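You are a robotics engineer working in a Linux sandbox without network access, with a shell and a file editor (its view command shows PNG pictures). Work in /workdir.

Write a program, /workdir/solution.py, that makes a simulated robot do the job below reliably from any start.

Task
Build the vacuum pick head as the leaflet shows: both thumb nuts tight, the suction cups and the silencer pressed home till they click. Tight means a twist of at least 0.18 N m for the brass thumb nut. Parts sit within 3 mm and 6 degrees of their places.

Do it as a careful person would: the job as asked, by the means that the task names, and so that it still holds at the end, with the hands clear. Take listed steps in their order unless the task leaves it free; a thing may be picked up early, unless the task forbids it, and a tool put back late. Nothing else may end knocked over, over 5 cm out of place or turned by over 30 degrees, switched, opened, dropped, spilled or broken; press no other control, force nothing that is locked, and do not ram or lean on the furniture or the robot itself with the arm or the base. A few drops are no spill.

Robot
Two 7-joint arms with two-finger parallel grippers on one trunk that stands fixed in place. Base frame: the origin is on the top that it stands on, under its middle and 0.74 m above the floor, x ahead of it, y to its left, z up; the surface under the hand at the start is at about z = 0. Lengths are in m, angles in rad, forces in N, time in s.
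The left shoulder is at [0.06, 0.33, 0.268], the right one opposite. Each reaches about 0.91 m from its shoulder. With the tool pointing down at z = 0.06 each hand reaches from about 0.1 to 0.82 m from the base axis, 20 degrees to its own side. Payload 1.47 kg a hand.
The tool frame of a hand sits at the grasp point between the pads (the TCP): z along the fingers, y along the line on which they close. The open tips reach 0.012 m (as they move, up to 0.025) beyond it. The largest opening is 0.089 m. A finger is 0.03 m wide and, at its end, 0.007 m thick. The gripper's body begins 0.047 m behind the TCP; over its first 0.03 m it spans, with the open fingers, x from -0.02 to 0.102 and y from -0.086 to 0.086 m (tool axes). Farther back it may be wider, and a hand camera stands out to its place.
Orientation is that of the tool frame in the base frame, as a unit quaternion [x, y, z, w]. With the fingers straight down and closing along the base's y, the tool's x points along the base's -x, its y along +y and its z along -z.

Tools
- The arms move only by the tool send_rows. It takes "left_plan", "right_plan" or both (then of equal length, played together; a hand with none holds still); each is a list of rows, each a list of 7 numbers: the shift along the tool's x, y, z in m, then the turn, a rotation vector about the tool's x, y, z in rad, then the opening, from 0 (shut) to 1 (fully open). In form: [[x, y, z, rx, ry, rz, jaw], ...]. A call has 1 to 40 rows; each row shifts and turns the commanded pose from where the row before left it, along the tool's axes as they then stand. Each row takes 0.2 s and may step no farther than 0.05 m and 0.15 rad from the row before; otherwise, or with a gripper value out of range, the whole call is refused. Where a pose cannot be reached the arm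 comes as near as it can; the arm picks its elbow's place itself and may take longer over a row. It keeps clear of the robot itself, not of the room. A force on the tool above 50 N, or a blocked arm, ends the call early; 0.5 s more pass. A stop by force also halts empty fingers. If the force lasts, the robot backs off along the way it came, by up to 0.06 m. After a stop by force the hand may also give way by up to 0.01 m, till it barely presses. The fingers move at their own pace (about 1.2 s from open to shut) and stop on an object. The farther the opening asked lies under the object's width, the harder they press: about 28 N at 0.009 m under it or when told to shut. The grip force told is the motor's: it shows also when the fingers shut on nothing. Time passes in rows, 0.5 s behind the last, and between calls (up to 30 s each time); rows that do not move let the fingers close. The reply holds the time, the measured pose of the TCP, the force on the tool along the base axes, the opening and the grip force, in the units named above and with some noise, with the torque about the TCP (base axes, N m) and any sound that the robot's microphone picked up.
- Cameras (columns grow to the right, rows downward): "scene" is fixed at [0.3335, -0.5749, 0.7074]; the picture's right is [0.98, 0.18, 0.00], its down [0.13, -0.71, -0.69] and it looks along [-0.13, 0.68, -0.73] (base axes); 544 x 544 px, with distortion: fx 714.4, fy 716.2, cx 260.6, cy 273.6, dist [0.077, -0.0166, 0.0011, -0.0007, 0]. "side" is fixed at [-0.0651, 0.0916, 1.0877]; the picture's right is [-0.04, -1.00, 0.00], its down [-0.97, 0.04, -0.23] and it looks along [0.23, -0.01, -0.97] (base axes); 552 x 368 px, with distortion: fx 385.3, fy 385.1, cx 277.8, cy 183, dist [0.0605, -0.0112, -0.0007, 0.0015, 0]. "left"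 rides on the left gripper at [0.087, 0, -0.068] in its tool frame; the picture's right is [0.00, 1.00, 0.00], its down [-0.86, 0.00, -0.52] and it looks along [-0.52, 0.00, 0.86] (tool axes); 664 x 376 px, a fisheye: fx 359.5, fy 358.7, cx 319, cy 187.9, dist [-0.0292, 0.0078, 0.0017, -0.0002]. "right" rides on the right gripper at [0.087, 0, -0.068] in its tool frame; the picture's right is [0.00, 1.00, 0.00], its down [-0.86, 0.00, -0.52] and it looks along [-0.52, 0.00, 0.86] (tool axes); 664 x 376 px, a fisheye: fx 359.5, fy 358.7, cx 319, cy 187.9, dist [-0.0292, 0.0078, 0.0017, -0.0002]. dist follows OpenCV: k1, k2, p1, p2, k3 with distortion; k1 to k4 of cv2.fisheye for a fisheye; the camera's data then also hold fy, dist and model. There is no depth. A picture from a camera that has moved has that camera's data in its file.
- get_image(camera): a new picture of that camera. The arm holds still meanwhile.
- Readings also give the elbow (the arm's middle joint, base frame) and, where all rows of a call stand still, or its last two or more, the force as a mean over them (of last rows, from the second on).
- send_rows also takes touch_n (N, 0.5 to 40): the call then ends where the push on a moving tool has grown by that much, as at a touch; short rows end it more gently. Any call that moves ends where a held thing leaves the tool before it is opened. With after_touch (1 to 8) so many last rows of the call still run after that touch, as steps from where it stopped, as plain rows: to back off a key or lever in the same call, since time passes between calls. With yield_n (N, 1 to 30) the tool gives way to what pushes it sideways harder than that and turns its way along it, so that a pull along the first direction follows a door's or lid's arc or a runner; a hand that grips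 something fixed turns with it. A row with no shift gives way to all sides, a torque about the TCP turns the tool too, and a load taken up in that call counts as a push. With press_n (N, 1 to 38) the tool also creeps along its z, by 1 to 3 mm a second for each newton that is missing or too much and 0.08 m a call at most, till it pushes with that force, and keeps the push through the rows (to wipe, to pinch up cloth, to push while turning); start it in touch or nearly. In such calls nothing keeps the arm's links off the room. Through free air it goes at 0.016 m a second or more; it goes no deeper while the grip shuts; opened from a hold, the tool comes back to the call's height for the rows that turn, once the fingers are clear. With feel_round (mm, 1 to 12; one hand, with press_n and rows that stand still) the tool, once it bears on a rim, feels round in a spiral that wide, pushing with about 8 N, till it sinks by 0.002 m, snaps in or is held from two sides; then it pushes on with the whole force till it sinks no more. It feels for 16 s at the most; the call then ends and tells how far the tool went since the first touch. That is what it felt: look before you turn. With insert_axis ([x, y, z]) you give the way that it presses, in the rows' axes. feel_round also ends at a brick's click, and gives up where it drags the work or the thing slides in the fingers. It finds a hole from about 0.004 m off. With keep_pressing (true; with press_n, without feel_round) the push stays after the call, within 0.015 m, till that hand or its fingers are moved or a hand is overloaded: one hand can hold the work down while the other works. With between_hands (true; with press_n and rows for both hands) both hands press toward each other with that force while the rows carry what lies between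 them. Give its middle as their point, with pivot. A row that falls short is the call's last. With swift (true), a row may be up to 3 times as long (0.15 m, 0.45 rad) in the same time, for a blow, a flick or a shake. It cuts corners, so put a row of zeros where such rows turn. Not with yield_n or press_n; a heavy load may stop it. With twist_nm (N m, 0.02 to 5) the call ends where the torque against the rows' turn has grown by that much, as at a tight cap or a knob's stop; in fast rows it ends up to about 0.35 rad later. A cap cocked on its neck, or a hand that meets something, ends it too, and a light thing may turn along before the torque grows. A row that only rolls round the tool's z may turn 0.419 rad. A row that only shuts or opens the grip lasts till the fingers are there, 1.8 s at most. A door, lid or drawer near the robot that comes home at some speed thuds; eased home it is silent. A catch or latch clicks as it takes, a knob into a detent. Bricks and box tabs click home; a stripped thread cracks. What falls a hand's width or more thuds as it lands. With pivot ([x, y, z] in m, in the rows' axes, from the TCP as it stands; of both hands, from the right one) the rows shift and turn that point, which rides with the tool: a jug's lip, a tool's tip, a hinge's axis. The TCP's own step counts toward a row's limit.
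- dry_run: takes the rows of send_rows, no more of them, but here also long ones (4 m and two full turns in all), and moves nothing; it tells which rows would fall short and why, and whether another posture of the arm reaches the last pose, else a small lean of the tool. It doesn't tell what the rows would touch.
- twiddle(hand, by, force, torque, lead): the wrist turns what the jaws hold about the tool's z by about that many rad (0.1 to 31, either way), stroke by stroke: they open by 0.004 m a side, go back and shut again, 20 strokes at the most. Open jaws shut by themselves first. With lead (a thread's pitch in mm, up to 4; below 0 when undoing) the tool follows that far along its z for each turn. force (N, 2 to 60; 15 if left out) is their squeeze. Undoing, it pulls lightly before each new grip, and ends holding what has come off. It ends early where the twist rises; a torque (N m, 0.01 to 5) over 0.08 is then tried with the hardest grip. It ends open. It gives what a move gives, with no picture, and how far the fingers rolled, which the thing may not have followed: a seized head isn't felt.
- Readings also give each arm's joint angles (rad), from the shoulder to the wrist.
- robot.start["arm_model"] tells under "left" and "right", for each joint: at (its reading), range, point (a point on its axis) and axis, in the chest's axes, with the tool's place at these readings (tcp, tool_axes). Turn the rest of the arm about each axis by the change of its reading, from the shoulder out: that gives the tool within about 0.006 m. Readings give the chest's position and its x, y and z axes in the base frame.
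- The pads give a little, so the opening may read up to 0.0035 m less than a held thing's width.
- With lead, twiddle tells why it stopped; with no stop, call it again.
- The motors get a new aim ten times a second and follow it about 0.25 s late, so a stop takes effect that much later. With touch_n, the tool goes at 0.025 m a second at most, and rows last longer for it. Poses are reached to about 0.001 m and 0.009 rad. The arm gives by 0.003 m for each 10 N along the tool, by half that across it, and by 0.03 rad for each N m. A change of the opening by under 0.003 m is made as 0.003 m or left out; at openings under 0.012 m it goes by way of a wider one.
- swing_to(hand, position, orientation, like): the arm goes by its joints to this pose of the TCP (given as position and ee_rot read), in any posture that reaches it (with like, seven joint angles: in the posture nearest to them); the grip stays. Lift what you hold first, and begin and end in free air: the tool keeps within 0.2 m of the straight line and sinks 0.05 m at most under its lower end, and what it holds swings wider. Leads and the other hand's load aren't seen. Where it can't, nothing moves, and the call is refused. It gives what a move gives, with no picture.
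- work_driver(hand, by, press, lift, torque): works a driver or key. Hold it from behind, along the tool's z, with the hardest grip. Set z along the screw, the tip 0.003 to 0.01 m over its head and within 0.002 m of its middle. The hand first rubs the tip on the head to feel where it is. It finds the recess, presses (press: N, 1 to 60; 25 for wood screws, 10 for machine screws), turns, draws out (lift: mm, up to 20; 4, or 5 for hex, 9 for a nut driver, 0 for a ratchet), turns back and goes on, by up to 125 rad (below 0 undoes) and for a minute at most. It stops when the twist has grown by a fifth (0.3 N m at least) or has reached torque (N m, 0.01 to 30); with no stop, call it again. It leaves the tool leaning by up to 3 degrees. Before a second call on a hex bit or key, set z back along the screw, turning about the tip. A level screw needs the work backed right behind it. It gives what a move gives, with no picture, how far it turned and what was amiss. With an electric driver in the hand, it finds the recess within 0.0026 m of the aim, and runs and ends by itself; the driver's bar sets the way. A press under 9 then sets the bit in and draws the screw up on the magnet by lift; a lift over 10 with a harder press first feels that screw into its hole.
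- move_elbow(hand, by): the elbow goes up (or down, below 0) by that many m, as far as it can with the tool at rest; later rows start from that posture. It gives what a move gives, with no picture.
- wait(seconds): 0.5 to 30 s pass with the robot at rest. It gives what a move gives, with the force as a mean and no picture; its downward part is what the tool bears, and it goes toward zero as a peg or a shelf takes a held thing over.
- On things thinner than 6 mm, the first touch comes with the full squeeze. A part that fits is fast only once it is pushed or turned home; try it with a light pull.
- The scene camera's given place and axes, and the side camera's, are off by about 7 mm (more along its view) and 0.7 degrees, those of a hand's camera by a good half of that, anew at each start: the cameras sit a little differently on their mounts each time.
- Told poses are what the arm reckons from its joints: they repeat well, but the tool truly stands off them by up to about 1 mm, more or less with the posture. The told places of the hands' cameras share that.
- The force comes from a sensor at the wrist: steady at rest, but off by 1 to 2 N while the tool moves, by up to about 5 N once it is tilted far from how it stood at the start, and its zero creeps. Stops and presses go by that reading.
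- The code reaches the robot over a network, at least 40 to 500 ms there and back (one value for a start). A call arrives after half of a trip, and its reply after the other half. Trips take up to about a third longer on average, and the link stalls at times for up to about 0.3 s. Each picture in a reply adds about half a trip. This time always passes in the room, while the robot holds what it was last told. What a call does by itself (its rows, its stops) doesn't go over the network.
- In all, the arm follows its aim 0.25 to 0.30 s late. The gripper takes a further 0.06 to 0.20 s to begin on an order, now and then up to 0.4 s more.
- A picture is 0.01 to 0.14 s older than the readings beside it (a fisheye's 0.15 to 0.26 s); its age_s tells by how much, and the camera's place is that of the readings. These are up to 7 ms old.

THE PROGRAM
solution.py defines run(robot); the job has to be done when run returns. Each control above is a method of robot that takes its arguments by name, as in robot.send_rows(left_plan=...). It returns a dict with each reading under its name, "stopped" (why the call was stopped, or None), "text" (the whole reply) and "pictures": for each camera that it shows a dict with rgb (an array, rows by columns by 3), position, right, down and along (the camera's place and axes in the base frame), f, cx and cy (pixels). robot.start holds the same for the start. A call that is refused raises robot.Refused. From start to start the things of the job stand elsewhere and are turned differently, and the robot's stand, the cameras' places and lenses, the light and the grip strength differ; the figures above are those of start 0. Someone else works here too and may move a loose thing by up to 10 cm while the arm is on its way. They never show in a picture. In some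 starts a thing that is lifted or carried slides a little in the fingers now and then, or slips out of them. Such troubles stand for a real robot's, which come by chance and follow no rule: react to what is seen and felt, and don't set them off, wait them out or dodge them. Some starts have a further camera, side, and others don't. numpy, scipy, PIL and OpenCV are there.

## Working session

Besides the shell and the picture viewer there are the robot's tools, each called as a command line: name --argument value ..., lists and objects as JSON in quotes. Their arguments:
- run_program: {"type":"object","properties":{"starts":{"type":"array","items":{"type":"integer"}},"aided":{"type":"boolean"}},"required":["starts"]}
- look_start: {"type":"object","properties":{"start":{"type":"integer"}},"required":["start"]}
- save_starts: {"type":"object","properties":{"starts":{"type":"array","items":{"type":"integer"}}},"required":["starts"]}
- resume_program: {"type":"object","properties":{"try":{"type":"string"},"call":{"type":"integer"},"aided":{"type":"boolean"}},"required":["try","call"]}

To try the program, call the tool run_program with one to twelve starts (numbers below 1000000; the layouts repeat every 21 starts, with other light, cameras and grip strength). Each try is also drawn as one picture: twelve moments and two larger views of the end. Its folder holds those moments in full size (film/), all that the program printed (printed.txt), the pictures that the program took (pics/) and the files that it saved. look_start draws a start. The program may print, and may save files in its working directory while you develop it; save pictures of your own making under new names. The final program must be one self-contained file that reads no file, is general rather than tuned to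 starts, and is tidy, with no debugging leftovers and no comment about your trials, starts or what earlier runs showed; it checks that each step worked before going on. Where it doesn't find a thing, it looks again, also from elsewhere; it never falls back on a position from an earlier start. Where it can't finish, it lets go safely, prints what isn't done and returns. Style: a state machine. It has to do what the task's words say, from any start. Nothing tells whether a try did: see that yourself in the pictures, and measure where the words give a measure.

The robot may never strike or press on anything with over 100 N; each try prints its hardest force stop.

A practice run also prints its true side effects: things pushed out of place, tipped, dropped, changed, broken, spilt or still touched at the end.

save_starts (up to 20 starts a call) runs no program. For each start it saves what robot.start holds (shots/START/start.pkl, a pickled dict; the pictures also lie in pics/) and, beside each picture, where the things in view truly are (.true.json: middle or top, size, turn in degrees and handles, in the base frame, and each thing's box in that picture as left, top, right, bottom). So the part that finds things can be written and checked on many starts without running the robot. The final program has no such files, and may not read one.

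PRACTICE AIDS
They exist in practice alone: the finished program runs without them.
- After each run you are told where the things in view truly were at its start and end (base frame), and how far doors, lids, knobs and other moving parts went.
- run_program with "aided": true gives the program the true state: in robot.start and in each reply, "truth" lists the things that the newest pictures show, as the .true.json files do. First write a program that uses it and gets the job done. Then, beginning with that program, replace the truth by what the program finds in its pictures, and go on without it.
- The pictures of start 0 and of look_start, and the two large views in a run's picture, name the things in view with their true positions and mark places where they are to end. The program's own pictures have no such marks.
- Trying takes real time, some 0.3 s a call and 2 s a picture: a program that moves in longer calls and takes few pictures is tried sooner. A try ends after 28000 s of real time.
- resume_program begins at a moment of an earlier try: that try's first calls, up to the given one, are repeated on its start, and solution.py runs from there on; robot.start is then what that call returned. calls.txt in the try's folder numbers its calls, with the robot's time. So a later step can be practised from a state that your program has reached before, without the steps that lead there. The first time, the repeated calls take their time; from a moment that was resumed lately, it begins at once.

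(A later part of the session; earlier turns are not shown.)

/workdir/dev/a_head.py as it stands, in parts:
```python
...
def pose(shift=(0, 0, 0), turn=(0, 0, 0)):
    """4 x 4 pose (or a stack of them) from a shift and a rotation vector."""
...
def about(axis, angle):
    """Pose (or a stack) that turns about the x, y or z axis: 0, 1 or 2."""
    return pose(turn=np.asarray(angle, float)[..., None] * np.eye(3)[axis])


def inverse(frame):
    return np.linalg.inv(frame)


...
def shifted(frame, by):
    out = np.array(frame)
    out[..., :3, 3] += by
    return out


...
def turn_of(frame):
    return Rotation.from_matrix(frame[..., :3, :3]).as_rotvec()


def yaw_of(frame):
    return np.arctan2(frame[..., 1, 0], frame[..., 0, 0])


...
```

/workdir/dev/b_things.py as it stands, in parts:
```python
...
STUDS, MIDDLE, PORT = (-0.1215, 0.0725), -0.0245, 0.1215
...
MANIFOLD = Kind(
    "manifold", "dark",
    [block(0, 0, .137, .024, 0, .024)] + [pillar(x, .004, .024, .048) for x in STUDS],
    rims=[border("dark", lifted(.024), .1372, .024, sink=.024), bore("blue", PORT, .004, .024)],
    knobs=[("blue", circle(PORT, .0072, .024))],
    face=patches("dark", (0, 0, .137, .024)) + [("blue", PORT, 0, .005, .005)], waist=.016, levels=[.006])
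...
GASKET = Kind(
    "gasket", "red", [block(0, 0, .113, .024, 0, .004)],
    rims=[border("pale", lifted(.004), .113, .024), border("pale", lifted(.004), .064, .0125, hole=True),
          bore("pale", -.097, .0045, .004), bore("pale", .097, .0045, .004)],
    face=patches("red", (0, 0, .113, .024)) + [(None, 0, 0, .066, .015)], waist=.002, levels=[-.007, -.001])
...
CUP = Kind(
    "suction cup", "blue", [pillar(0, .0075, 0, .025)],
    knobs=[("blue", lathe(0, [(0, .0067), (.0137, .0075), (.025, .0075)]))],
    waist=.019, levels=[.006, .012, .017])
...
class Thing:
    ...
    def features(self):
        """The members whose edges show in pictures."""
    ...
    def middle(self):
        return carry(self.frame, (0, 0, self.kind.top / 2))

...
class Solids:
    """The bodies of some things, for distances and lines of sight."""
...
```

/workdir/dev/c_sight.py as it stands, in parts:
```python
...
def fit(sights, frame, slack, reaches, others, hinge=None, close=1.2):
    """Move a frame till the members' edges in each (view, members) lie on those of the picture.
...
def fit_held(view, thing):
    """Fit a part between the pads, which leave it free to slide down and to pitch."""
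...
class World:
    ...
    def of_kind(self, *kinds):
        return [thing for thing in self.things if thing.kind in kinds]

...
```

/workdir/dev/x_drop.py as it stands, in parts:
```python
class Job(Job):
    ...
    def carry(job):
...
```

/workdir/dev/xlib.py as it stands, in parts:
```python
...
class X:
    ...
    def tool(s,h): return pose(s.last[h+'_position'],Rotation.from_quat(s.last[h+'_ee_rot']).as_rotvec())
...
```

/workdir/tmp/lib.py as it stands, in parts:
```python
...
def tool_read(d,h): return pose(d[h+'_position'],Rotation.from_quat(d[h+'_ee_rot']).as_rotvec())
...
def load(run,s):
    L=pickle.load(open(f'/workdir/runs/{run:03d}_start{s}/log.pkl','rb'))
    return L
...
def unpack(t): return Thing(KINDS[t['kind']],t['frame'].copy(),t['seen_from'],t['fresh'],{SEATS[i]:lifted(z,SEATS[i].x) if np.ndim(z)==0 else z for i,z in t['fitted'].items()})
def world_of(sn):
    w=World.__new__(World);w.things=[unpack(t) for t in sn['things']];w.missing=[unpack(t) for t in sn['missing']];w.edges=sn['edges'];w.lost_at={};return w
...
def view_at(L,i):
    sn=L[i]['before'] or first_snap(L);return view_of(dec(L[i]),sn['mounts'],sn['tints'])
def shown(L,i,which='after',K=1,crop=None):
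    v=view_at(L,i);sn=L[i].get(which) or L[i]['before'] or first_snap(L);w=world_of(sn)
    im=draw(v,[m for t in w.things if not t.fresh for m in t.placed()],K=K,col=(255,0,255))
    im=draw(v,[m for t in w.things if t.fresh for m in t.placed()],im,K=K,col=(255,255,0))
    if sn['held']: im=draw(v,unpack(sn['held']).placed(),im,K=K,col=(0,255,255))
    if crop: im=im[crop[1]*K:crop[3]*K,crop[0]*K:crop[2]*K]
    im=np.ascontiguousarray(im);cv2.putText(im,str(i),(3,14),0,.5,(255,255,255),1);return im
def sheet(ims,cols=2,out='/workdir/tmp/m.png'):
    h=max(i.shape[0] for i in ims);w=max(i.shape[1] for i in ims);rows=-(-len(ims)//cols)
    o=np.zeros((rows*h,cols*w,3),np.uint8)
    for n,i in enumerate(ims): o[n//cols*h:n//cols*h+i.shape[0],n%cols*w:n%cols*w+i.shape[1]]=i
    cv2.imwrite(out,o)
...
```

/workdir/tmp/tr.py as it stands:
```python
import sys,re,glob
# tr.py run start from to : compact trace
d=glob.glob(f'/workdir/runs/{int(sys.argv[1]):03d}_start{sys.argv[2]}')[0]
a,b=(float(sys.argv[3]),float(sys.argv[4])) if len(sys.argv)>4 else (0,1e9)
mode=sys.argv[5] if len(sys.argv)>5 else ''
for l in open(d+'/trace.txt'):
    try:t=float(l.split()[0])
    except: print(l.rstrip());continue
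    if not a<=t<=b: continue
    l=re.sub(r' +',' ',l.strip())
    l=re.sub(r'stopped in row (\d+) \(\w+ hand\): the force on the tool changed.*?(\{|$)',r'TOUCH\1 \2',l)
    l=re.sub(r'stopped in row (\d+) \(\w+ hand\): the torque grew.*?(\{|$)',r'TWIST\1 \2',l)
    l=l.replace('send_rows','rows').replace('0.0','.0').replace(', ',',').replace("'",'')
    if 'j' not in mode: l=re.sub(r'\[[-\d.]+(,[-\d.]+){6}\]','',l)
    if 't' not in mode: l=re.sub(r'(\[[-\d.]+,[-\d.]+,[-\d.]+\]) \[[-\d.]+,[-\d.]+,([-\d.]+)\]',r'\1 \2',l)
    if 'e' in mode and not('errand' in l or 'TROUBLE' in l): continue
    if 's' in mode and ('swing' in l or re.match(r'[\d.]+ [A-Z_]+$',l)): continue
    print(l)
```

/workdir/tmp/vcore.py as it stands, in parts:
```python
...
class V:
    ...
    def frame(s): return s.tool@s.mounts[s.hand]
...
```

View /workdir/tmp/m.png

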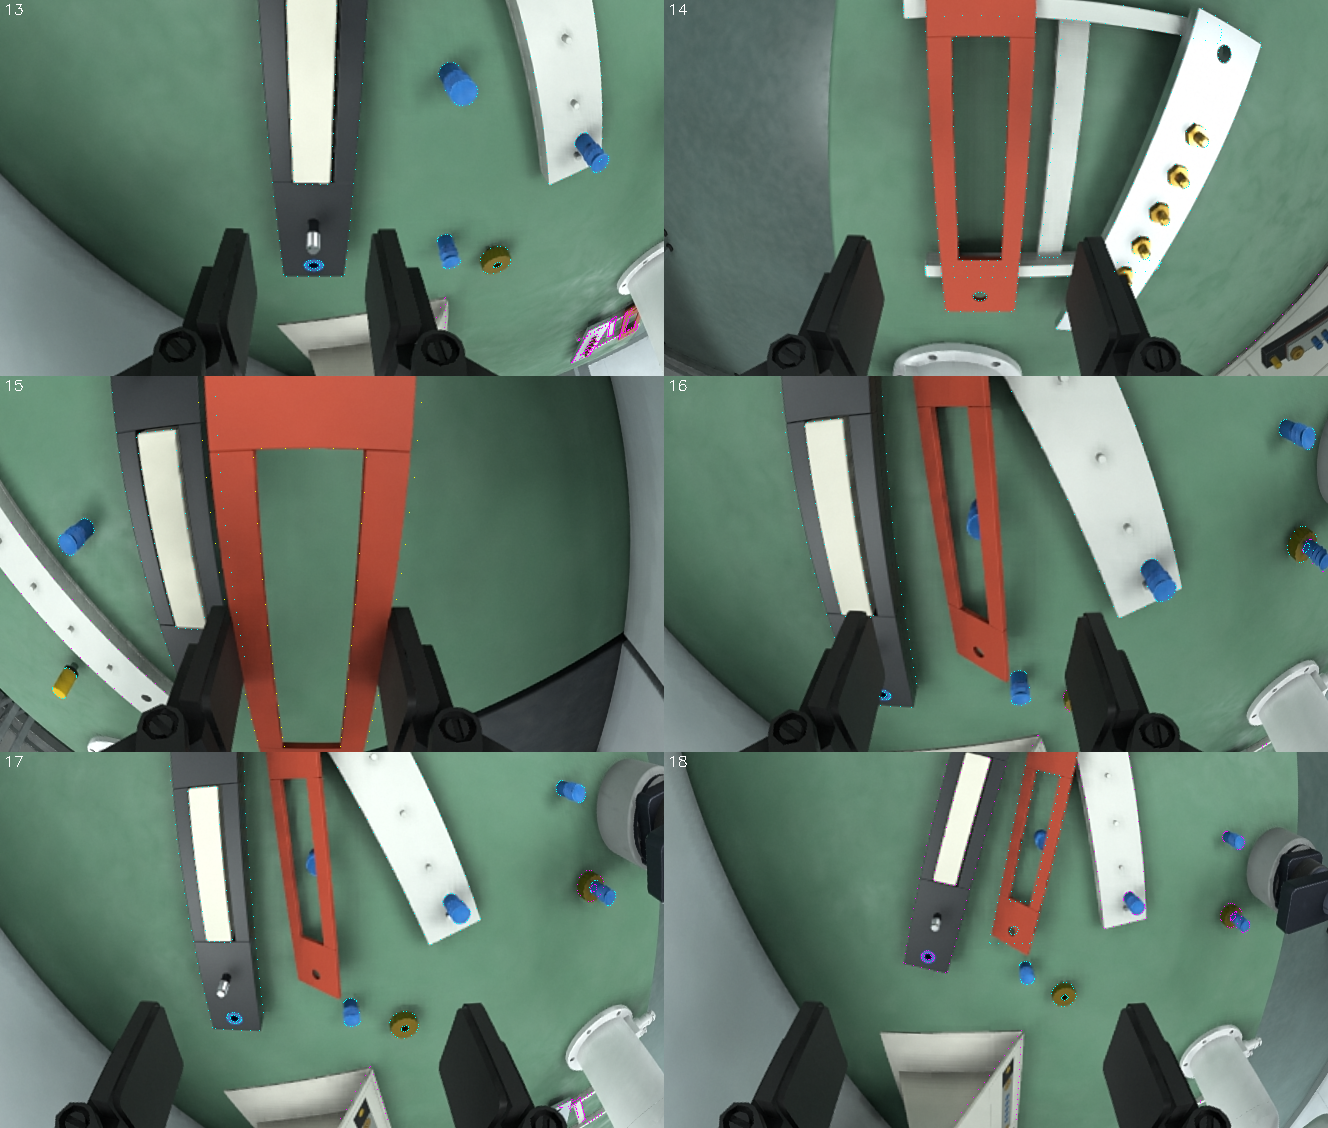

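```bash
cd /workdir/tmp; export OMP_NUM_THREADS=1; cat > t70.py <<'EOF'
from lib import *
L=load(28,158)
for i in (14,15,16,17,18,19,20):
    l=L[i];sn=l['after'];tr=[t for t in l['truth'] if t['name'] in('hard gasket',)]
    T=tool_read(l['read'],l['cam'])
    print(i,T[:3,3].round(4),np.degrees(yaw_of(T)).round(1),[{k:t[k] for k in ('centre','yaw','tilt')} for t in tr])
    g=[unpack(sn['held'])] if sn['held'] else world_of(sn).of_kind(GASKET)
    for t in g: print('    belief',t.middle.round(4),np.degrees(yaw_of(t.frame)).round(1),'pitch/roll',np.degrees(np.arcsin(t.frame[2,:2])).round(1),t.fresh)
    print('    cups',len(world_of(sn).of_kind(CUP)))
print(L[15]['truth'][0])
EOF
python t70.py; python tr.py 28 158 215 600 e | cut -c1-200; sed -n 1,330p ../dev/c_sight.py
```

```text
14 [0.037 0.568 0.113] 100.1 [{'centre': [0.039, 0.569, 0.016], 'yaw': -80.0, 'tilt': 0}]
    belief [0.0386 0.5681 0.0155] 100.2 pitch/roll [ 0. -0.] True
    cups 5
15 [ 0.4352 -0.1588  0.1239] 60.1 [{'centre': [0.436, -0.158, 0.105], 'yaw': -120.0, 'tilt': 0}]
    belief [ 0.436  -0.1579  0.1067] 60.1 pitch/roll [ 2.  -0.1] True
    cups 5
16 [ 0.3038 -0.0845  0.1279] -119.3 [{'centre': [0.31, -0.087, 0.018], 'yaw': 66.0, 'tilt': 42}]
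    cups 4
17 [ 0.303  -0.0847  0.2001] -120.0 [{'centre': [0.31, -0.087, 0.018], 'yaw': 66.0, 'tilt': 42}]
    cups 4
18 [ 0.3594 -0.0999  0.2698] -105.1 [{'centre': [0.31, -0.087, 0.018], 'yaw': 66.0, 'tilt': 42}]
    belief [ 0.3095 -0.0854  0.0113] 65.7 pitch/roll [  0.8 -15.6] True
    cups 4
19 [ 0.3012 -0.084   0.1997] -105.1 [{'centre': [0.31, -0.087, 0.018], 'yaw': 66.0, 'tilt': 42}]
    belief [ 0.3095 -0.0854  0.0113] 65.7 pitch/roll [  0.8 -15.6] False
    cups 4
20 [0.3468 0.0601 0.1225] -105.1 [{'centre': [0.31, -0.087, 0.018], 'yaw': 66.0, 'tilt': 42}]
    belief [ 0.3095 -0.0854  0.0113] 65.7 pitch/roll [  0.8 -15.6] False
    cups 4
{'name': 'sintered filter', 'centre': [0.369, -0.122, 0.021], 'size': [0.122, 0.022, 0.013], 'yaw': -120.0, 'tilt': 0, 'foot_top_z': [0.014, 0.027]}
304.7 TROUBLE SEARCH a swing was refused
327.8 TROUBLE SEARCH a swing was refused


# ------------------------------------------------------------------- sight

MOUNT = np.array([[0, -.8559, -.51716, .08657], [1, 0, 0, 0], [0, -.51716, .8559, -.0683], [0, 0, 0, 1]])
TABLE_GREEN = np.array([0.72, 1.0, 0.84])
CHANNELS = {"pale": (1, 0, 0), "dark": (0, -1, 0), "blue": (-.5, -.5, 1), "gold": (1, -.6, -.4)}
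COMPASS = circle(0, 1.0, 0.0, 20)[:, :2]
COARSE = 4  # pixels for each cell of a coarse picture


def table_colour(pictures):
    """The table's colour in one camera: the greenest large part of its pictures."""
    pixels = np.vstack([picture["rgb"][::8, ::8].reshape(-1, 3) for picture in pictures]) + 1.0
    pixels = pixels[pixels[:, 1] > np.percentile(pixels[:, 1], 30)]
    greenness = np.log(pixels) @ [-1, 2, -1]
    return np.median(pixels[greenness > 0.8 * np.percentile(greenness, 85)], axis=0)


class View:
    """A hand camera's picture, balanced on the table's green, with what the robot itself hides."""

    def __init__(self, picture, tool, opening, robot_beads, mount, table):
        self.focal = np.array([picture["f"], picture["fy"]])
        self.centre = np.array([picture["cx"], picture["cy"]])
        self.bend = np.r_[picture["dist"][3::-1], 1.0]
        self.size = np.array(picture["rgb"].shape[1::-1])
        self.tool, self.opening, self.robot_beads = tool, opening, robot_beads
        self.aim(mount)
        self.balance(cv2.GaussianBlur(picture["rgb"].astype(np.float32), (0, 0), 0.7), table)

    def aim(self, mount):
        self.frame = self.tool @ mount
        self.into, self.eye = inverse(self.frame), self.frame[:3, 3]
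        cells = [np.arange((COARSE - 1) / 2, size, COARSE) for size in self.size]
        self.coarse_rays = self.rays(np.stack(np.meshgrid(*cells), -1))
        self.cover = np.full(self.size[::-1], np.inf, np.float32)
        fingers = place_beads(self.tool, finger_beads(self.opening))
        for spheres, in_front in ((self.robot_beads, False), (fingers, True)):
            far = np.linalg.norm(spheres[:, :3] - self.eye, axis=1)
            spots, ahead = self.project(spheres[:, :3]), carry(self.into, spheres[:, :3])[:, 2] / far
            for n in np.argsort(-far):
                if ahead[n] > 0.2:
                    radius = self.focal[0] * spheres[n, 3] / far[n] * (1.3 - 0.25 * ahead[n]) + 3
                    cv2.circle(self.cover, spots[n].round().astype(int), int(radius),
                               0.0 if in_front else far[n] - 0.3 * spheres[n, 3], -1)

    def balance(self, rgb, table):
        """Scale the colours so that the table has its known green, and sort the pixels by colour."""
        coarse = (cv2.resize(rgb, self.coarse_rays.shape[1::-1], interpolation=cv2.INTER_AREA) + 1) / table
        alike = np.linalg.norm(np.log(coarse / coarse[..., 1:2]), axis=-1) < 0.08
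        light = np.median(np.r_[coarse[alike, 1], np.ones(200)])
        self.rgb = rgb * np.float32(TABLE_GREEN / table / light)
        red, green, blue = np.moveaxis(cv2.GaussianBlur(self.rgb, (0, 0), 0.7) + np.float32(0.04), -1, 0)
        warm, cold = np.log(red / green / 0.73), np.log(blue / green / 0.845)
        plain = (warm > 0.13) & (warm < 0.65) & (np.abs(cold - 0.1) < 0.35)
        masks = {"table": (warm < 0.11) & (warm > -0.3) & (np.abs(cold) < 0.1) & (green > 0.3),
                 "blue": (cold - warm > 0.55) & (cold > 0.3),
                 "gold": (cold < -0.3) & (warm > 0.0) & (warm < 0.95),
                 "yellow": (cold < -0.92) & (green > 0.65),
                 "glare": (warm > 0.2) & (warm < 0.65) & (cold < 0.2) & (red > 1.2),
                 "red": warm > 0.95,
                 "grey": plain,
                 "pale": plain & (red > 0.95),
                 "dark": plain & (green < 0.75)}
        self.masks = {colour: mask.astype(np.uint8) for colour, mask in masks.items()}

    def behind(self, colour):
        """The same view, but with the pixels of a colour taken to hide whatever is there."""
        view = copy.copy(self)
        view.cover = np.where(cv2.dilate(self.masks[colour], disc(2)), np.float32(0), self.cover)
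        return view

    def project(self, points):
        seen = carry(self.into, points)
        aside = np.hypot(seen[..., 0], seen[..., 1]) + 1e-12
        angle = np.minimum(np.arctan2(aside, seen[..., 2]), 1.5)
        scale = angle * np.polyval(self.bend, angle ** 2) / aside
        return seen[..., :2] * scale[..., None] * self.focal + self.centre

    def rays(self, spots):
        plane = (spots - self.centre) / self.focal
        angle = bent = np.linalg.norm(plane, axis=-1, keepdims=True)
        for _ in range(4):
            angle = bent / np.polyval(self.bend, angle ** 2)
        return np.concatenate([unit(plane) * np.sin(angle), np.cos(angle)], -1) @ self.frame[:3, :3].T

    def on_level(self, rays, z):
        return self.eye + rays * (self.eye[2] - z) / np.maximum(-rays[..., 2:], 0.05)

    @staticmethod
    def sample(image, spots, how=cv2.INTER_NEAREST):
        return cv2.remap(image, spots.astype(np.float32), None, how)

    def shows(self, points, solids):
        """Which points lie in the picture, hidden neither by the robot nor by these bodies."""
        spots, far = self.project(points), np.linalg.norm(points - self.eye, axis=-1)
        inside = np.all((spots > 4) & (spots < self.size - 5), axis=-1)
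        return (inside & (self.sample(self.cover, spots[None])[0] > far)
                & (solids.depth(self.eye, unit(points - self.eye)) > far - 0.002))

    def outline(self, kind, frame):
        """Points on a kind's edges as they would show here, with outward directions and channels."""
        out, eye = [], carry(inverse(frame), self.eye)
        for rim in kind.rims:
            if rim.side * unit(eye - rim.points[0])[2] < 0.3 * abs(rim.side):
                continue
            shown = dot(eye - rim.points, rim.outward) > 0
            points = rim.points - np.outer(shown, rim.sink * UP)
            spots, ahead, beside = self.project(carry(frame, np.stack(
                [points, points + 1e-4 * rim.along, points + 1e-4 * rim.outward])))
            normals = unit(ahead - spots)[:, ::-1] * [1, -1]
            out.append((points, normals * np.sign(dot(normals, beside - spots))[:, None], rim.colour))
        for colour, cloud in kind.knobs:
            out.append((cloud[np.argmax(self.project(carry(frame, cloud)) @ COMPASS.T, 0)], COMPASS, colour))
        return (carry(frame, np.vstack([points for points, _, _ in out])),
                np.vstack([normals for _, normals, _ in out]),
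                np.vstack([np.tile(CHANNELS[colour], (len(points), 1)) for points, _, colour in out]))

    def edges(self, spots, normals, channels, reach):
        """How far along each normal its channel falls most steeply, in pixels; nan where it doesn't."""
        steps = np.arange(-reach - 1.5, reach + 1.6, 0.5)
        lines, aside = spots[:, None] + steps[:, None] * normals[:, None], normals[:, None, ::-1] * [1, -1]
        colours = sum(self.sample(self.rgb, lines + side * aside, cv2.INTER_LINEAR) for side in (-1, 0, 1))
        profile = dot(colours, channels[:, None]) / 3
        fall = profile[:, :-4] - profile[:, 4:]
        before, here, after, steps = fall[:, :-2], fall[:, 1:-1], fall[:, 2:], steps[3:-3]
        worth = (here >= before) * (here > after) * (here > 0.06) * here * np.exp(-(steps / reach) ** 2)
        best = np.arange(len(spots)), np.argmax(worth, axis=1)
        nudge = 0.25 * (before - after)[best] / np.minimum((before - 2 * here + after)[best], -1e-6)
        return np.where(worth[best] > 0, steps[best[1]] + nudge, np.nan)

    def stencil(self, cloud, origin=(0, 0), size=None):
        """The outline of a cloud of points, filled, in the picture or in a window of it."""
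        image = np.zeros(self.size[::-1] if size is None else size, np.uint8)
        corners = np.round(8 * (self.project(cloud) - origin)).astype(np.int32)
        return cv2.fillConvexPoly(image, cv2.convexHull(corners), 1, shift=3)


@dataclass
class Fit:
    frame: np.ndarray
    quality: float  # share of the edge points in view that lie on an edge of the picture
    shown: float    # share of the edge points that are in view
    count: float    # and their number


def fit(sights, frame, slack, reaches, others, hinge=None, close=1.2):
    """Move a frame till the members' edges in each (view, members) lie on those of the picture.

    It moves along and about the axes of hinge, about as far as slack says for each of the six.
    The shares count for the worse of the hinge's x and y, so that a bar's ends weigh as its sides do.
    """
    hinge = frame if hinge is None else hinge
    slack, moved, start = np.asarray(slack, float), np.zeros(6), inverse(hinge) @ frame
    for reach in reaches:
        matches = []
        for view, members in sights:
            for n, (kind, place) in enumerate(members):
                points, normals, channels = view.outline(kind, frame @ place)
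                shown = view.shows(points, others + Solids([(k, frame @ p) for k, p in members[n + 1:]]))
                spots = view.project(points)
                goals = dot(spots, normals) + view.edges(spots, normals, channels, reach)
                matches.append((view, carry(start @ inverse(frame), points), normals, goals, shown))
        shown = np.concatenate([match[-1] for match in matches])
        if shown.sum() < 5:
            return Fit(frame, 0.0, 0.0, 0.0)
        for _ in range(3):
            slopes, misses = [], []
            for view, local, normals, goals, _ in matches:
                points = carry(pose(moved[:3], moved[3:]), local)
                reached = dot(view.project(carry(hinge, points + 1e-5 * np.eye(4, 3)[:, None])), normals)
                pull = (reached[:3] - reached[3]).T / 1e-5
                slopes.append(np.c_[pull, np.cross(points - moved[:3], pull)])
                misses.append(goals - reached[3])
            slopes, misses = np.vstack(slopes), np.nan_to_num(np.concatenate(misses), nan=1e3)
            trust = shown / (1 + (misses / (0.3 * reach)) ** 2) ** 2 / max(0.5 * reach, 1.0) ** 2
            weighted = (slopes * slack).T * trust
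            moved += slack * np.linalg.solve(weighted @ (slopes * slack) + np.eye(6),
                                             weighted @ misses - moved / np.maximum(slack, 1e-9))
        frame = hinge @ pose(moved[:3], moved[3:]) @ start
    bearing = unit(slopes[:, :2]) ** 2
    return Fit(frame, np.min((shown & (np.abs(misses) < close)) @ bearing / (shown @ bearing + 0.3)),
               np.min(shown @ bearing / bearing.sum(axis=0)) * len(sights), np.min(shown @ bearing))


def fit_held(view, thing):
    """Fit a part between the pads, which leave it free to slide down and to pitch."""
    sideways = 0.0 if thing.kind.round else 1.0
    slack = (.0015, .0005 * sideways, .004, 0, .04, .005 * sideways)
    hinge = shifted(about(2, np.arctan2(-view.tool[0, 1], view.tool[1, 1])), view.tool[:3, 3])

    def best_from(shifts, pitches):
        starts = [hinge @ pose((shift, 0, -drop), (0, pitch, 0)) @ inverse(hinge) @ thing.frame
                  for shift in shifts for drop in (0, 0.004) for pitch in pitches]
        return max((fit([(view, thing.features())], start, slack, (10, 6, 3, 2), Solids([]), hinge, close=1.8)
                    for start in starts), key=worth)

    def worth(found):
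        return found.quality - 15 * min(distance(found.frame, thing.frame), 0.006)

    found = best_from(BARBS if thing.kind is PLATE else [0], [0])
    if found.quality > 0.75 or thing.kind.round:
        return found
    return max(found, best_from([0], rad([4, -4, 8, -8, 14, -14])), key=worth)


def finger_edges(opening):
    """The edges of the dark fingers that their hand's camera sees against the table."""
    y, z = opening / 2 - 0.0001, tip(opening)
    lines = [((.0157, y + .003, z - .0011), (.0157, y + .0055, z - .0011), 4, UP),
             ((.0157, y + .007, z - .003), (.0157, y + .007, z - .015), 6, (0, 1, 0))]
    if opening > 0.045:
        lines += [((-.011, y, z - .00015), (.009, y, z - .00015), 6, (0, -1, 0)),
                  ((-.01445, y, z - .005), (-.01445, y, z - .025), 6, (0, -1, 0))]
    rims = [Rim("dark", np.linspace(a, b, count) * flip, unit(np.subtract(b, a)) * flip, flip * outward)
            for a, b, count, outward in lines for flip in np.array([[1, 1, 1], [1, -1, 1]])]
    return Kind("fingers", "dark", [], rims)


def calibrate(views):
    """Where a camera truly sits on its hand, from views of the fingers at several openings."""
    sights = []
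    for view in views:
        view = copy.copy(view)
        view.tool = np.eye(4)
        view.aim(MOUNT)
        view.cover[:] = np.inf
        sights.append((view, [(finger_edges(view.opening), np.eye(4))]))
    shifts = np.array(list(itertools.product(range(-2, 3), repeat=3))) * (.004, .004, .007) @ MOUNT[:3, :3].T
    rough = sorted((fit(sights, pose(shift), [.005] * 3 + [0] * 3, (12, 6, 3), Solids([]), MOUNT) for shift in shifts),
                   key=lambda found: found.quality)
    found = max((fit(sights, start.frame, [.005] * 3 + [.01] * 3, (4, 2, 2), Solids([]), MOUNT) for start in rough[-4:]),
                key=lambda found: found.quality)
    if found.quality < 0.5:
        raise Trouble("the fingers do not show where they should")
    return inverse(found.frame) @ MOUNT


# ------------------------------------------------------- finding flat things

CELL = 0.004
GRID = np.stack(np.meshgrid(np.arange(-0.36, 0.68, CELL), np.arange(-1.0, 1.0, CELL), indexing="ij"), -1)


def from_above(views, z, solids, colours):
    """For each cell of the grid at a height: the share of the views in which it has each colour."""
    shares, total = np.zeros((len(colours),) + GRID.shape[:2], np.float32), np.zeros(GRID.shape[:2])
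    for view in views:
        span = 1.5 * view.eye[2]
        window = tuple(slice(*np.clip((np.array([-span, span]) + at - first) / CELL, 0, 999).astype(int))
                       for at, first in zip(view.eye, GRID[0, 0]))
        points = np.dstack([GRID[window], np.full(total[window].shape, z)])
        spots, far = view.project(points), np.linalg.norm(points - view.eye, axis=-1)
        free = np.isinf(solids.depth(view.eye, view.coarse_rays)).astype(np.uint8)
        weight = view.sample(free, spots / COARSE - 0.4) * (view.sample(view.cover, spots) > far) / far ** 4
        total[window] += weight
        for share, colour in zip(shares, colours):
            share[window] += weight * view.sample(view.masks[colour], spots)
    return dict(zip(colours, shares / np.float32(total + 1e-9))), total > 0


def likely_places(thing, views, solids):
    """The frames at which a thing's coloured rectangles agree best with the views."""
    members = [(kind, place) for kind, place in thing.members() if kind.face]
    face = [(colour, x + place[0, 3], y, half_x, half_y) for kind, place in members
            for colour, x, y, half_x, half_y in kind.face if kind is thing.kind or colour not in (None, "table")]
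    colours = sorted({colour for colour, *_ in face if colour})
    level = 0.007 if thing.kind in (GASKET, PLATE) else 0.0
    shares, seen = from_above(views, level + max(kind.top + place[2, 3] for kind, place in members), solids, colours)
    if not seen.any():
        return []
    window = ndimage.find_objects(seen.astype(int))[0]
    layers = {colour: (share - shares[thing.kind.colour if colour == "table" else "table"])[window]
              for colour, share in shares.items()}
    for colour in {"blue", "gold"} & set(colours):
        layers[colour] = np.minimum(2 * cv2.dilate(shares[colour][window], np.ones((3, 3))), 1)
    span = int(max(np.hypot(abs(x) + half_x, abs(y) + half_y) for _, x, y, half_x, half_y in face) / CELL) + 1
    cells = np.dstack(np.mgrid[-span:span + 1, -span:span + 1]) * CELL
    yaws = rad(np.arange(0, 360 if thing.kind in (MANIFOLD, EASEL) else 180, 5))
    scores = []
    for yaw in yaws:
        local, paint = cells @ about(2, yaw)[:2, :2], np.full(cells.shape[:2], -1)
        for colour, x, y, half_x, half_y in face:
            inside = np.all(np.abs(local - [x, y]) <= [half_x, half_y], axis=-1)
            paint[inside] = colours.index(colour) if colour else -1
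        kernels = [(colour, np.float32(paint == n)) for n, colour in enumerate(colours) if n in paint]
        scores.append(sum(cv2.filter2D(layers[colour], -1, kernel / kernel.sum(), borderType=cv2.BORDER_CONSTANT)
                          for colour, kernel in kernels) / len(kernels))
    best, turn = np.max(scores, axis=0), np.argmax(scores, axis=0)
    out = []
    while len(out) < (14 if thing.kind is EASEL else 4) and best.max() > 0.25:
        cell = np.unravel_index(np.argmax(best), best.shape)
        out.append(flat(*GRID[window][cell], yaws[turn[cell]], level))
        best[np.linalg.norm(GRID[window] - GRID[window][cell], axis=-1) < 0.03] = -1
    return out


def fit_flat(thing, frame, views, others, reaches):
    """Fit a flat thing; one that may lie aslant is laid level if it nearly is."""
    sights, close = [(view, thing.features()) for view in views], 1.7 if len(views) == 1 else 2.2
    if thing.kind in (GASKET, PLATE) or (thing.kind is FILTER and frame[2, 3] > 0.004):
        found = fit(sights, frame, (.01, .01, .008, .25, .06, .06), reaches, others, close=close)
        level = min((0.0, REST.top), key=lambda z: abs(z - found.frame[2, 3]))
        if abs(found.frame[2, 3] - level) > 0.003 or found.frame[2, 2] < np.cos(0.05):
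            return found
        frame, reaches = flat(*found.frame[:2, 3], yaw_of(found.frame), level), reaches[-2:]
    elif frame[2, 2] > np.cos(0.05):
        frame = flat(*frame[:2, 3], yaw_of(frame), frame[2, 3] * (frame[2, 3] > 0.004))
    return fit(sights, frame, (.01, .01, .0005, .002, .002, .06), reaches, others, close=close)


# ------------------------------------------------------- finding round parts

ROUND_KINDS = {"gold": (NUT, SILENCER), "blue": (CUP,)}
ATTITUDES = [(0, 0.0)] + [(1, yaw) for yaw in rad(np.arange(0, 180, 20))]


def knob_stencil(view, members, colour):
    out = np.zeros(view.size[::-1], np.uint8)
    for kind, frame in members:
        for cloud in (cloud for knob_colour, cloud in kind.knobs if knob_colour == colour):
            out |= view.stencil(carry(frame, cloud))
    return out


def disc(radius):
    return cv2.getStructuringElement(cv2.MORPH_ELLIPSE, (2 * radius + 1,) * 2)
```

```bash
cd /workdir/tmp; sed -n 330,600p ../dev/c_sight.py; python tr.py 28 158 152 170 t | cut -c1-200 | head -14
```

```text
def filled(mask, filling):
    """A mask with the bays and holes of its blobs closed, as far as they are of a filling."""
    hulls = np.zeros_like(mask)
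    for outline in cv2.findContours(mask, cv2.RETR_EXTERNAL, cv2.CHAIN_APPROX_SIMPLE)[0]:
        hull = cv2.convexHull(outline)
        if cv2.contourArea(outline) > 0.4 * cv2.contourArea(hull):
            cv2.fillConvexPoly(hulls, hull, 1)
    return mask | (hulls & filling)


def round_guesses(view, kind, spot, coloured, plain, members):
    """The standing and the lying part of a kind that best cover the coloured pixels at a spot and spare the plain ones.

    They are on the table or on a member. Each comes as its score, itself and the shares of both that it covers.
    """
    ray, solids = view.rays(spot), Solids(members)
    reach = int(0.026 * view.focal[0] / np.linalg.norm(view.on_level(ray, 0.02) - view.eye)) + 3
    window = spot + np.dstack(np.meshgrid(*[np.arange(-2 * reach, 2 * reach + 1)] * 2))
    depth = np.minimum(solids.depth(view.eye, view.rays(window)), view.sample(view.cover, window))
    signs = view.sample(coloured, window) - np.float32(view.sample(plain, window))
    yellow = view.sample(view.masks["yellow"], spot + reach * np.linspace(0, 0.2, 5)[:, None, None] * COMPASS).mean()
    supports = [(0.0, None)] + [(frame[2, 3] + kind.top, Solids([(kind, frame)])) for kind, frame in members]
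    best = [(0.0, None, 0.0, 1.0)] * 2
    for level, support in supports:
        if support and (level > 0.045 or support.distance(view.on_level(ray, level + 0.01)) > 0.025):
            continue
        shown = signs * (depth > np.linalg.norm(view.on_level(ray, level + 0.012) - view.eye) - 0.004)
        for quarters, yaw in ATTITUDES:
            place = about(2, yaw) @ resting(kind, quarters)
            cloud = carry(place, kind.knobs[0][1])
            centre = cloud.mean(axis=0)
            inner = view.stencil(cloud - centre + view.on_level(ray, level + centre[2]),
                                 spot - reach, (2 * reach + 1,) * 2)
            near, wide = cv2.dilate(inner, disc(1)), cv2.dilate(inner, disc(3))
            scores = (cv2.matchTemplate(np.maximum(shown, 0), np.float32(0.5 * inner + near - 0.5 * wide), cv2.TM_CCORR)
                      + cv2.matchTemplate(np.minimum(shown, 0), np.float32(inner), cv2.TM_CCORR))
            _, score, _, (column, row) = cv2.minMaxLoc(scores)
            score *= (1 - quarters * (0.2 if kind is NUT else 0.07)) * (0.96 if support else 1.0)
            score *= 1 - 0.6 * abs(yellow - (kind is SILENCER))
            foot = view.on_level(view.rays(spot + [column - reach, row - reach]), level + centre[2]) - centre
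            thing = Thing(kind, shifted(place, foot))
            if (score > best[quarters][0] and solids.distance(thing.middle) > 0.003
                    and (not support or support.distance(foot) < 0.002)):
                covered = shown[row:row + 2 * reach + 1, column:column + 2 * reach + 1][inner > 0]
                best[quarters] = (score, thing, np.mean(covered > 0), np.mean(covered < 0))
    return best


def round_parts(view, colour, mask, members):
    """The loose round parts that show in a colour's mask, besides the known members."""
    known = cv2.dilate(knob_stencil(view, members, colour), disc(2))
    plain = 1 - cv2.dilate(view.masks["gold"] | view.masks["blue"] | mask, disc(1))
    coloured, found = mask * (1 - known), []
    untried = cv2.morphologyEx(coloured, cv2.MORPH_CLOSE, disc(1))
    for _ in range(14):
        _, thickness, _, spot = cv2.minMaxLoc(cv2.distanceTransform(untried, cv2.DIST_L2, 3))
        if thickness < 2.5:
            break
        cv2.circle(untried, spot, int(2 * thickness), 0, -1)
        guesses = [guess for kind in ROUND_KINDS[colour]
                   for guess in round_guesses(view, kind, np.array(spot, float), coloured, plain, members)]
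        best, worth = None, 0.55 * max(guess[0] for guess in guesses)
        for score, thing, covered, bare in guesses:
            if covered < 0.35 or bare > 0.25 * covered or score < worth:
                continue
            thing.frame = turned_over(view, thing) if looks_reversed(view, thing) else thing.frame
            edges = fit([(view, thing.members())], thing.frame, (.003, .003, 0, 0, 0, .3 * attitude(thing)), (4, 2),
                        Solids(members), stance(thing), close=1.5)
            thing.frame, thing.fresh = edges.frame, True
            thing.seen_from = np.linalg.norm(thing.middle - view.eye) / min(covered + bare + 0.15, 1.0) ** 2
            if edges.quality > 0.3 and score * (1 + edges.quality) / 2 > worth:
                best, worth = thing, score * (1 + edges.quality) / 2
        if best:
            found.append(best)
            members = members + best.placed()
            used = cv2.dilate(knob_stencil(view, best.placed(), colour), disc(2)) > 0
            coloured[used] = untried[used] = 0
    return found


def turned_over(view, thing):
    """A round part's frame if its ends are the other way about, with the same outline in a view."""
    middle = thing.kind.knobs[0][1][:, 2]
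    middle = (middle.min() + middle.max()) / 2
    turned = Thing(thing.kind, thing.frame @ lifted(middle) @ about(0, np.pi) @ lifted(-middle))
    ray = thing.middle - view.eye
    return shifted(turned.frame, ray * (thing.middle[2] - turned.middle[2]) / min(ray[2], -0.02))


def looks_reversed(view, thing):
    """Whether a near view shows a cup's socket, a nut's washer or a silencer's stem at the other end."""
    def mean(image, frame, radius, z):
        spots = view.project(carry(frame, circle(0, radius, z)))
        return view.sample(image, spots[None], cv2.INTER_LINEAR)[0].astype(float).mean(axis=0)

    kind, frames = thing.kind, (thing.frame, turned_over(view, thing))
    facing = unit(view.eye - thing.middle) @ thing.frame[:3, 2]
    if np.linalg.norm(thing.middle - view.eye) > (0.4 if kind is NUT else 0.3):
        return False
    if kind is NUT and attitude(thing) == 1:
        here, there = (mean(view.masks["grey"], frame, .007, .002) for frame in frames)
        return there > here + 0.1
    if kind is SILENCER or abs(facing) < 0.4:
        here, there = (mean(view.masks["table"], frame, .002, .005) for frame in frames)
        return kind is SILENCER and attitude(thing) == 1 and here > there + 0.3
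    foot_first = frames[int(facing > 0)]
    if not view.shows(carry(foot_first, circle(0, .005, 0)), Solids([])).all():
        return False
    if kind is CUP:
        shade = mean(view.rgb, foot_first, .001, 0)[2] / mean(view.rgb, foot_first, .005, 0)[2]
        return shade < 0.7 if facing > 0 else shade > 0.9
    washer, wheel = (np.log(mean(view.rgb, foot_first, *ring) + 0.05) @ (1, 0, -1) for ring in ((.006, 0), (.011, .005)))
    return washer < 0.4 * wheel if facing > 0 else washer > 0.7 * wheel


# ------------------------------------------------------------ what is known

class World:
    """Where the table and the things on it were last seen."""

    def __init__(self, views):
        self.things, self.lost_at = [], {}
        shares, _ = from_above(views, 0.0, Solids([]), ["table"])
        green = ndimage.binary_opening(shares["table"] > 0.6, iterations=3)
        labels, _ = ndimage.label(green)
        sizes = np.bincount(labels[green])
        self.edges = ConvexHull(GRID[green & (sizes[labels] > 0.15 * sizes.max())]).equations
        self.missing = [Thing(kind, np.eye(4)) for kind in FLAT_KINDS]
        for thing in list(self.missing):
            self.search(thing, views, Solids.of(self.things))
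        for view in views:
            self.note_round_parts(view, [])

    def of_kind(self, *kinds):
        return [thing for thing in self.things if thing.kind in kinds]

    def without(self, *things):
        return [thing for thing in self.things if thing not in things]

    def loose(self, *besides):
        """The parts other than the manifold."""
        return [thing for thing in self.without(*besides) if thing.kind in PARTS[1:]]

    def inland(self, points):
        """How far points lie inside the table's edges."""
        return -np.max(points[..., :2] @ self.edges[:, :2].T + self.edges[:, 2], axis=-1)

    def lose(self, thing):
        """Note that a thing is not where its frame says."""
        self.things, self.lost_at[thing.kind] = self.without(thing), thing.middle * [1, 1, 0]
        if not thing.kind.round:
            self.missing.append(thing)

    def note(self, thing, frame, distance):
        thing.frame, thing.seen_from, thing.fresh = frame, distance, True
        self.things = self.without(thing) + [thing]
        self.missing = [other for other in self.missing if other is not thing]

    def look(self, view, held, seat=None):
        """Bring all this up to date with a view; held is a list of what the hand carries.

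        The part on the seat that is being worked on is measured too: a flat one by itself,
        before it can mislead the manifold's fit, and a round one by that fit.
        """
        for thing in self.things:
            thing.fresh = False
        if seat and not seat.kind.round:
            self.check_seat(view, seat)
        for thing in self.of_kind(*FLAT_KINDS):
            self.track(thing, view, Solids.of(self.without(thing) + held))
        for thing in list(self.missing):
            self.search(thing, [view], Solids.of(self.things + held))
        if seat and seat.kind.round:
            self.check_seat(view, seat)
        self.note_round_parts(view, held)

    def track(self, thing, view, others):
        """Fit a flat thing where it was; if it has been moved, look for it all over the view."""
        spheres = place_beads(thing.frame, thing.beads())
        skin = spheres[:, :3] + spheres[:, 3:] * UP
        skin, far = skin[view.shows(skin, others)], np.linalg.norm(thing.middle - view.eye)
        if len(skin) < 0.08 * len(spheres) or far > 0.5:
            return
        found = fit_flat(thing, thing.frame, [view], others, (10, 6, 3, 2))
        if found.quality < 0.7 and far < 0.3:
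            found = max([found] + [fit_flat(thing, thing.frame @ flat(*step), [view], others, (7, 3, 2))
                                   for step in 0.006 * COMPASS[::3]], key=lambda found: found.quality)
        if found.quality > 0.6 and found.count > 4:
            if far < max(0.3, thing.seen_from) or distance(found.frame, thing.frame) > 0.012 * far:
                self.note(thing, found.frame, far)
        elif len(skin) < 0.25 * len(spheres):
            return
        elif view.sample(view.masks["table"], view.project(skin)[None]).mean() > 0.6:
            self.lose(thing)
        elif far < 0.3:
            self.search(thing, [view], others)

    def search(self, thing, views, others):
        """Look for a flat thing all over some views, and note it if it is there."""
        fits = [fit_flat(thing, frame, views, others, (12, 8, 4, 3))
                for frame in likely_places(thing, views, others)]
        fits = [found for found in fits if found.shown > 0.2 and others.distance(
            carry(found.frame, (0, 0, thing.kind.top)), 0.01) > -0.001 and self.inland(found.frame[:3, 3]) > -0.2]
        best = max(fits, key=lambda found: found.quality, default=None)
        if best and best.quality > 0.55:
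            self.note(thing, best.frame, 2 * min(np.linalg.norm(best.frame[:3, 3] - view.eye) for view in views))

    def note_round_parts(self, view, held):
        """Keep the round parts that are hidden here or known better, and find all others anew."""
        solids = Solids.of([thing for thing in self.things if not thing.kind.round] + held)
        ground, depth = view.on_level(view.coarse_rays, 0.012), solids.depth(view.eye, view.coarse_rays)
        far = np.linalg.norm(ground - view.eye, axis=-1)
        area, open_table = (cv2.resize(np.uint8(cells), view.size, interpolation=cv2.INTER_NEAREST) for cells in (
            (self.inland(ground) > -0.015) & (far < 0.7) & (depth > 0.7 * far),
            ndimage.binary_erosion(np.isinf(depth), iterations=2, border_value=1)))
        glare = view.masks["glare"] * open_table * np.isinf(view.cover)
        masks = {"gold": filled(view.masks["gold"] | glare, 1 - view.masks["table"]), "blue": view.masks["blue"]}
        doubtful = []
        for thing in self.of_kind(NUT, SILENCER, CUP):
            far = np.linalg.norm(thing.middle - view.eye)
            skin = carry(thing.frame, thing.kind.knobs[0][1])
            if far < 0.65 and view.shows(skin + 0.012 * unit(view.eye - skin), solids).mean() > 0.8:
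                inside = knob_stencil(view, thing.placed(), thing.kind.colour) > 0
                if masks[thing.kind.colour][inside].mean() < 0.3 or view.masks["table"][inside].mean() > 0.3:
                    self.lose(thing)
                elif far < max(1.2 * thing.seen_from, 0.3):
                    self.things.remove(thing)
                    doubtful.append(thing)
        for colour, mask in masks.items():
            members = [member for thing in self.things + held for member in thing.placed()]
            sight = view.behind("blue") if colour == "gold" else view
            found = round_parts(sight, colour, mask * area, members)
            for old in (thing for thing in doubtful if thing.kind.colour == colour):
                rivals = [new for new in found if new.fresh and np.linalg.norm(old.middle - new.middle) < 0.025]
                if all(new.seen_from > max(1.2 * old.seen_from, 0.3) for new in rivals):
                    found = [new for new in found if new not in rivals] + [old]
                for new in rivals:
                    if new.kind is old.kind and np.linalg.norm(old.middle - new.middle) < 0.009 \
                            and new.frame[:3, 2] @ old.frame[:3, 2] < -0.7:
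                        new.frame = turned_over(view, new)
            for thing in found:
                if thing.fresh and looks_reversed(sight, thing):
                    thing.frame = turned_over(view, thing)
            self.things += found

    def check_seat(self, view, seat):
        """Measure how the part on a seat stands, or strike it off if it is not there."""
        manifold = next((thing for thing in self.things if seat in thing.fitted), None)
        if not manifold or np.linalg.norm(carry(manifold.frame, seat.place[:3, 3]) - view.eye) > 0.25:
            return
        kind, before = seat.kind, manifold.fitted.pop(seat)
        places, slack = [before, seat.place], (.001, .001, .005, 0, 0, 0)
        if not kind.round:
            places += [lifted(rise) @ seat.place @ about(1, side * rise / 0.097)
                       for rise in (0.005, 0.011) for side in (1, -1)]
            slack = (.004, .004, .005, 0, .03, .02)
        found = max((fit([(view, [(kind, np.eye(4))])], manifold.frame @ place, slack, (10, 5, 3, 2),
                         Solids.of(self.things)) for place in places), key=lambda found: found.quality)
        place = inverse(manifold.frame) @ found.frame
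        if found.shown < 0.2 or (kind.round and not manifold.fresh):
            manifold.fitted[seat] = before
        elif found.quality > 0.4 and np.hypot(place[0, 3] - seat.x, place[1, 3]) < (0.003 if kind.round else 0.008):
            manifold.fitted[seat] = lifted(place[2, 3], seat.x) @ about(1, -np.arcsin(place[2, 0]))
        elif not kind.round:
            self.things.append(Thing(kind, found.frame))
152.6 picture 15
152.6 LAY_IN
155.1 rows l 6 [0.3681 -0.1228 .0788] [-0.1,-0.1,.0] [.01,-.01,.01] .048 
156.9 rows l 14 {touch_n: 3} [0.3684 -0.1231 .0716] [.0,0.3,-0.4] [-.05,-.01,.0] .048  TOUCH6 
158.0 rows l 2 [0.3685 -0.1235 .0706] [-0.4,-0.6,3.0] [0.23,-0.18,-.03] .048 
158.8 rows l 1 [0.3687 -0.1238 .0700] [-0.9,0.6,4.3] [0.41,-0.22,0.1] .048 
159.7 rows l 1 [0.3686 -0.1237 .0695] [-0.4,0.5,4.2] [0.39,-0.23,.05] .048 
160.6 rows l 1 [0.3685 -0.1236 .0685] [-0.7,1.0,4.9] [0.34,-0.22,.05] .048 
161.4 rows l 1 [0.3685 -0.1236 .0684] [-0.6,0.8,4.8] [0.33,-0.2,.04] .048 
162.3 rows l 1 [0.3686 -0.1236 .0684] [-1.3,2.0,6.7] [0.33,-0.18,.06] .048 
165.5 rows l 13 [0.3701 -0.1249 .0684] [1.0,-0.9,5.4] [0.27,-0.19,-0.1] .048 
166.4 rows l 1 [0.3700 -0.1248 .0684] [.0,0.4,7.4] [0.2,-0.1,-.06] .048 
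169.8 rows l 14 [0.3692 -0.1265 .0684] [-0.2,-1.3,6.7] [0.16,-.09,.06] .048 
```

```bash
cd /workdir/tmp; export OMP_NUM_THREADS=1; cat > t70.py <<'EOF'
from lib import *
L=load(28,158)
for i in range(10,20):
    l=L[i];sn=l['after'];tr=[t for t in l['truth'] if t['name'] in('vacuum manifold','sintered filter')]
    m=world_of(sn).of_kind(MANIFOLD)
    if m: m=m[0];print(i,(1e3*carry(m.frame,(MIDDLE,0,0))).round(1),np.degrees(yaw_of(m.frame)).round(2),m.fresh,[(t['centre'],t['yaw']) for t in tr])
l=L[15];v=view_at(L,15);sn=l['before'];t=unpack(sn['held']);t.frame=v.tool@sn['hold']
f=fit_held(v,t);print(f.quality,(inverse(t.frame)@f.frame)[:3,3].round(4),np.degrees(turn_of(inverse(t.frame)@f.frame)).round(2))
hinge = shifted(about(2, np.arctan2(-v.tool[0, 1], v.tool[1, 1])), v.tool[:3, 3])
for drop in (0,.002,.004,.006,.008):
    st=hinge @ pose((0, 0, -drop)) @ inverse(hinge) @ t.frame
    f=fit([(v,t.features())],st,(.0015, .0005, .004, 0, .04, .005),(10,6,3,2),Solids([]),hinge,close=1.8)
    print(drop,round(f.quality,2),(inverse(t.frame)@f.frame)[:3,3].round(4),np.degrees(turn_of(inverse(t.frame)@f.frame)).round(2))
    f=fit([(v,t.features())],st,(.0015, .001, .004, .1, .04, .01),(10,6,3,2),Solids([]),hinge,close=1.8)
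    print('   free',round(f.quality,2),(inverse(t.frame)@f.frame)[:3,3].round(4),np.degrees(turn_of(inverse(t.frame)@f.frame)).round(2))
sheet([shown(L,15,K=2)],1)
EOF
python t70.py
```

```text
10 [ 3.681e+02 -1.218e+02 -1.000e-01] 60.14 True [([0.028, 0.161, 0.007], -107.0), ([0.381, -0.1, 0.024], 60.0)]
11 [ 3.681e+02 -1.218e+02 -1.000e-01] 60.14 False [([0.028, 0.161, 0.007], -107.0)]
12 [ 3.682e+02 -1.210e+02 -1.000e-01] 60.08 True [([0.297, -0.093, 0.105], -120.0), ([0.381, -0.1, 0.024], 60.0)]
13 [ 3.690e+02 -1.214e+02 -1.000e-01] 60.31 True [([0.369, -0.122, 0.021], -120.0), ([0.381, -0.1, 0.024], 60.0)]
14 [ 3.690e+02 -1.214e+02 -1.000e-01] 60.31 False [([0.369, -0.122, 0.021], -120.0)]
15 [ 368.7 -122.2    0. ] 59.84 True [([0.369, -0.122, 0.021], -120.0), ([0.381, -0.1, 0.024], 60.0)]
16 [ 3.690e+02 -1.215e+02 -3.000e-01] 60.18 True [([0.369, -0.122, 0.021], -120.0), ([0.381, -0.1, 0.024], 60.0)]
17 [ 3.691e+02 -1.213e+02 -2.000e-01] 60.17 True [([0.369, -0.122, 0.021], -120.0), ([0.381, -0.1, 0.024], 60.0)]
18 [ 3.691e+02 -1.213e+02 -2.000e-01] 60.17 False [([0.369, -0.122, 0.021], -120.0), ([0.381, -0.1, 0.024], 60.0)]
19 [ 3.687e+02 -1.215e+02 -3.000e-01] 60.18 True [([0.369, -0.122, 0.021], -120.0), ([0.381, -0.1, 0.024], 60.0)]
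0.6749667386027676 [ 0.0013 -0.0002 -0.0041] [ 0.   -1.92  0.05]
0 0.53 [ 0.001  -0.0002 -0.0026] [-0.    0.34 -0.07]
   free 0.54 [ 0.001  -0.0001 -0.0027] [ 0.44  0.2  -0.07]
0.002 0.55 [ 0.001  -0.0002 -0.003 ] [-0.   -0.2  -0.03]
   free 0.59 [ 0.0005 -0.0005 -0.0051] [-0.44  0.16 -0.09]
0.004 0.61 [ 0.0001  0.     -0.0068] [-0.    0.1  -0.06]
   free 0.58 [ 0.0001  0.     -0.0068] [ 0.21  0.11 -0.09]
0.006 0.62 [ 0.0001  0.     -0.0068] [-0.    0.13 -0.07]
   free 0.66 [ 0.0001  0.0001 -0.0068] [-0.13  0.13 -0.1 ]
0.008 0.6 [ 0.0001  0.     -0.0069] [-0.    0.08 -0.07]
   free 0.64 [ 0.0001  0.0001 -0.0068] [-0.08  0.11 -0.1 ]
```

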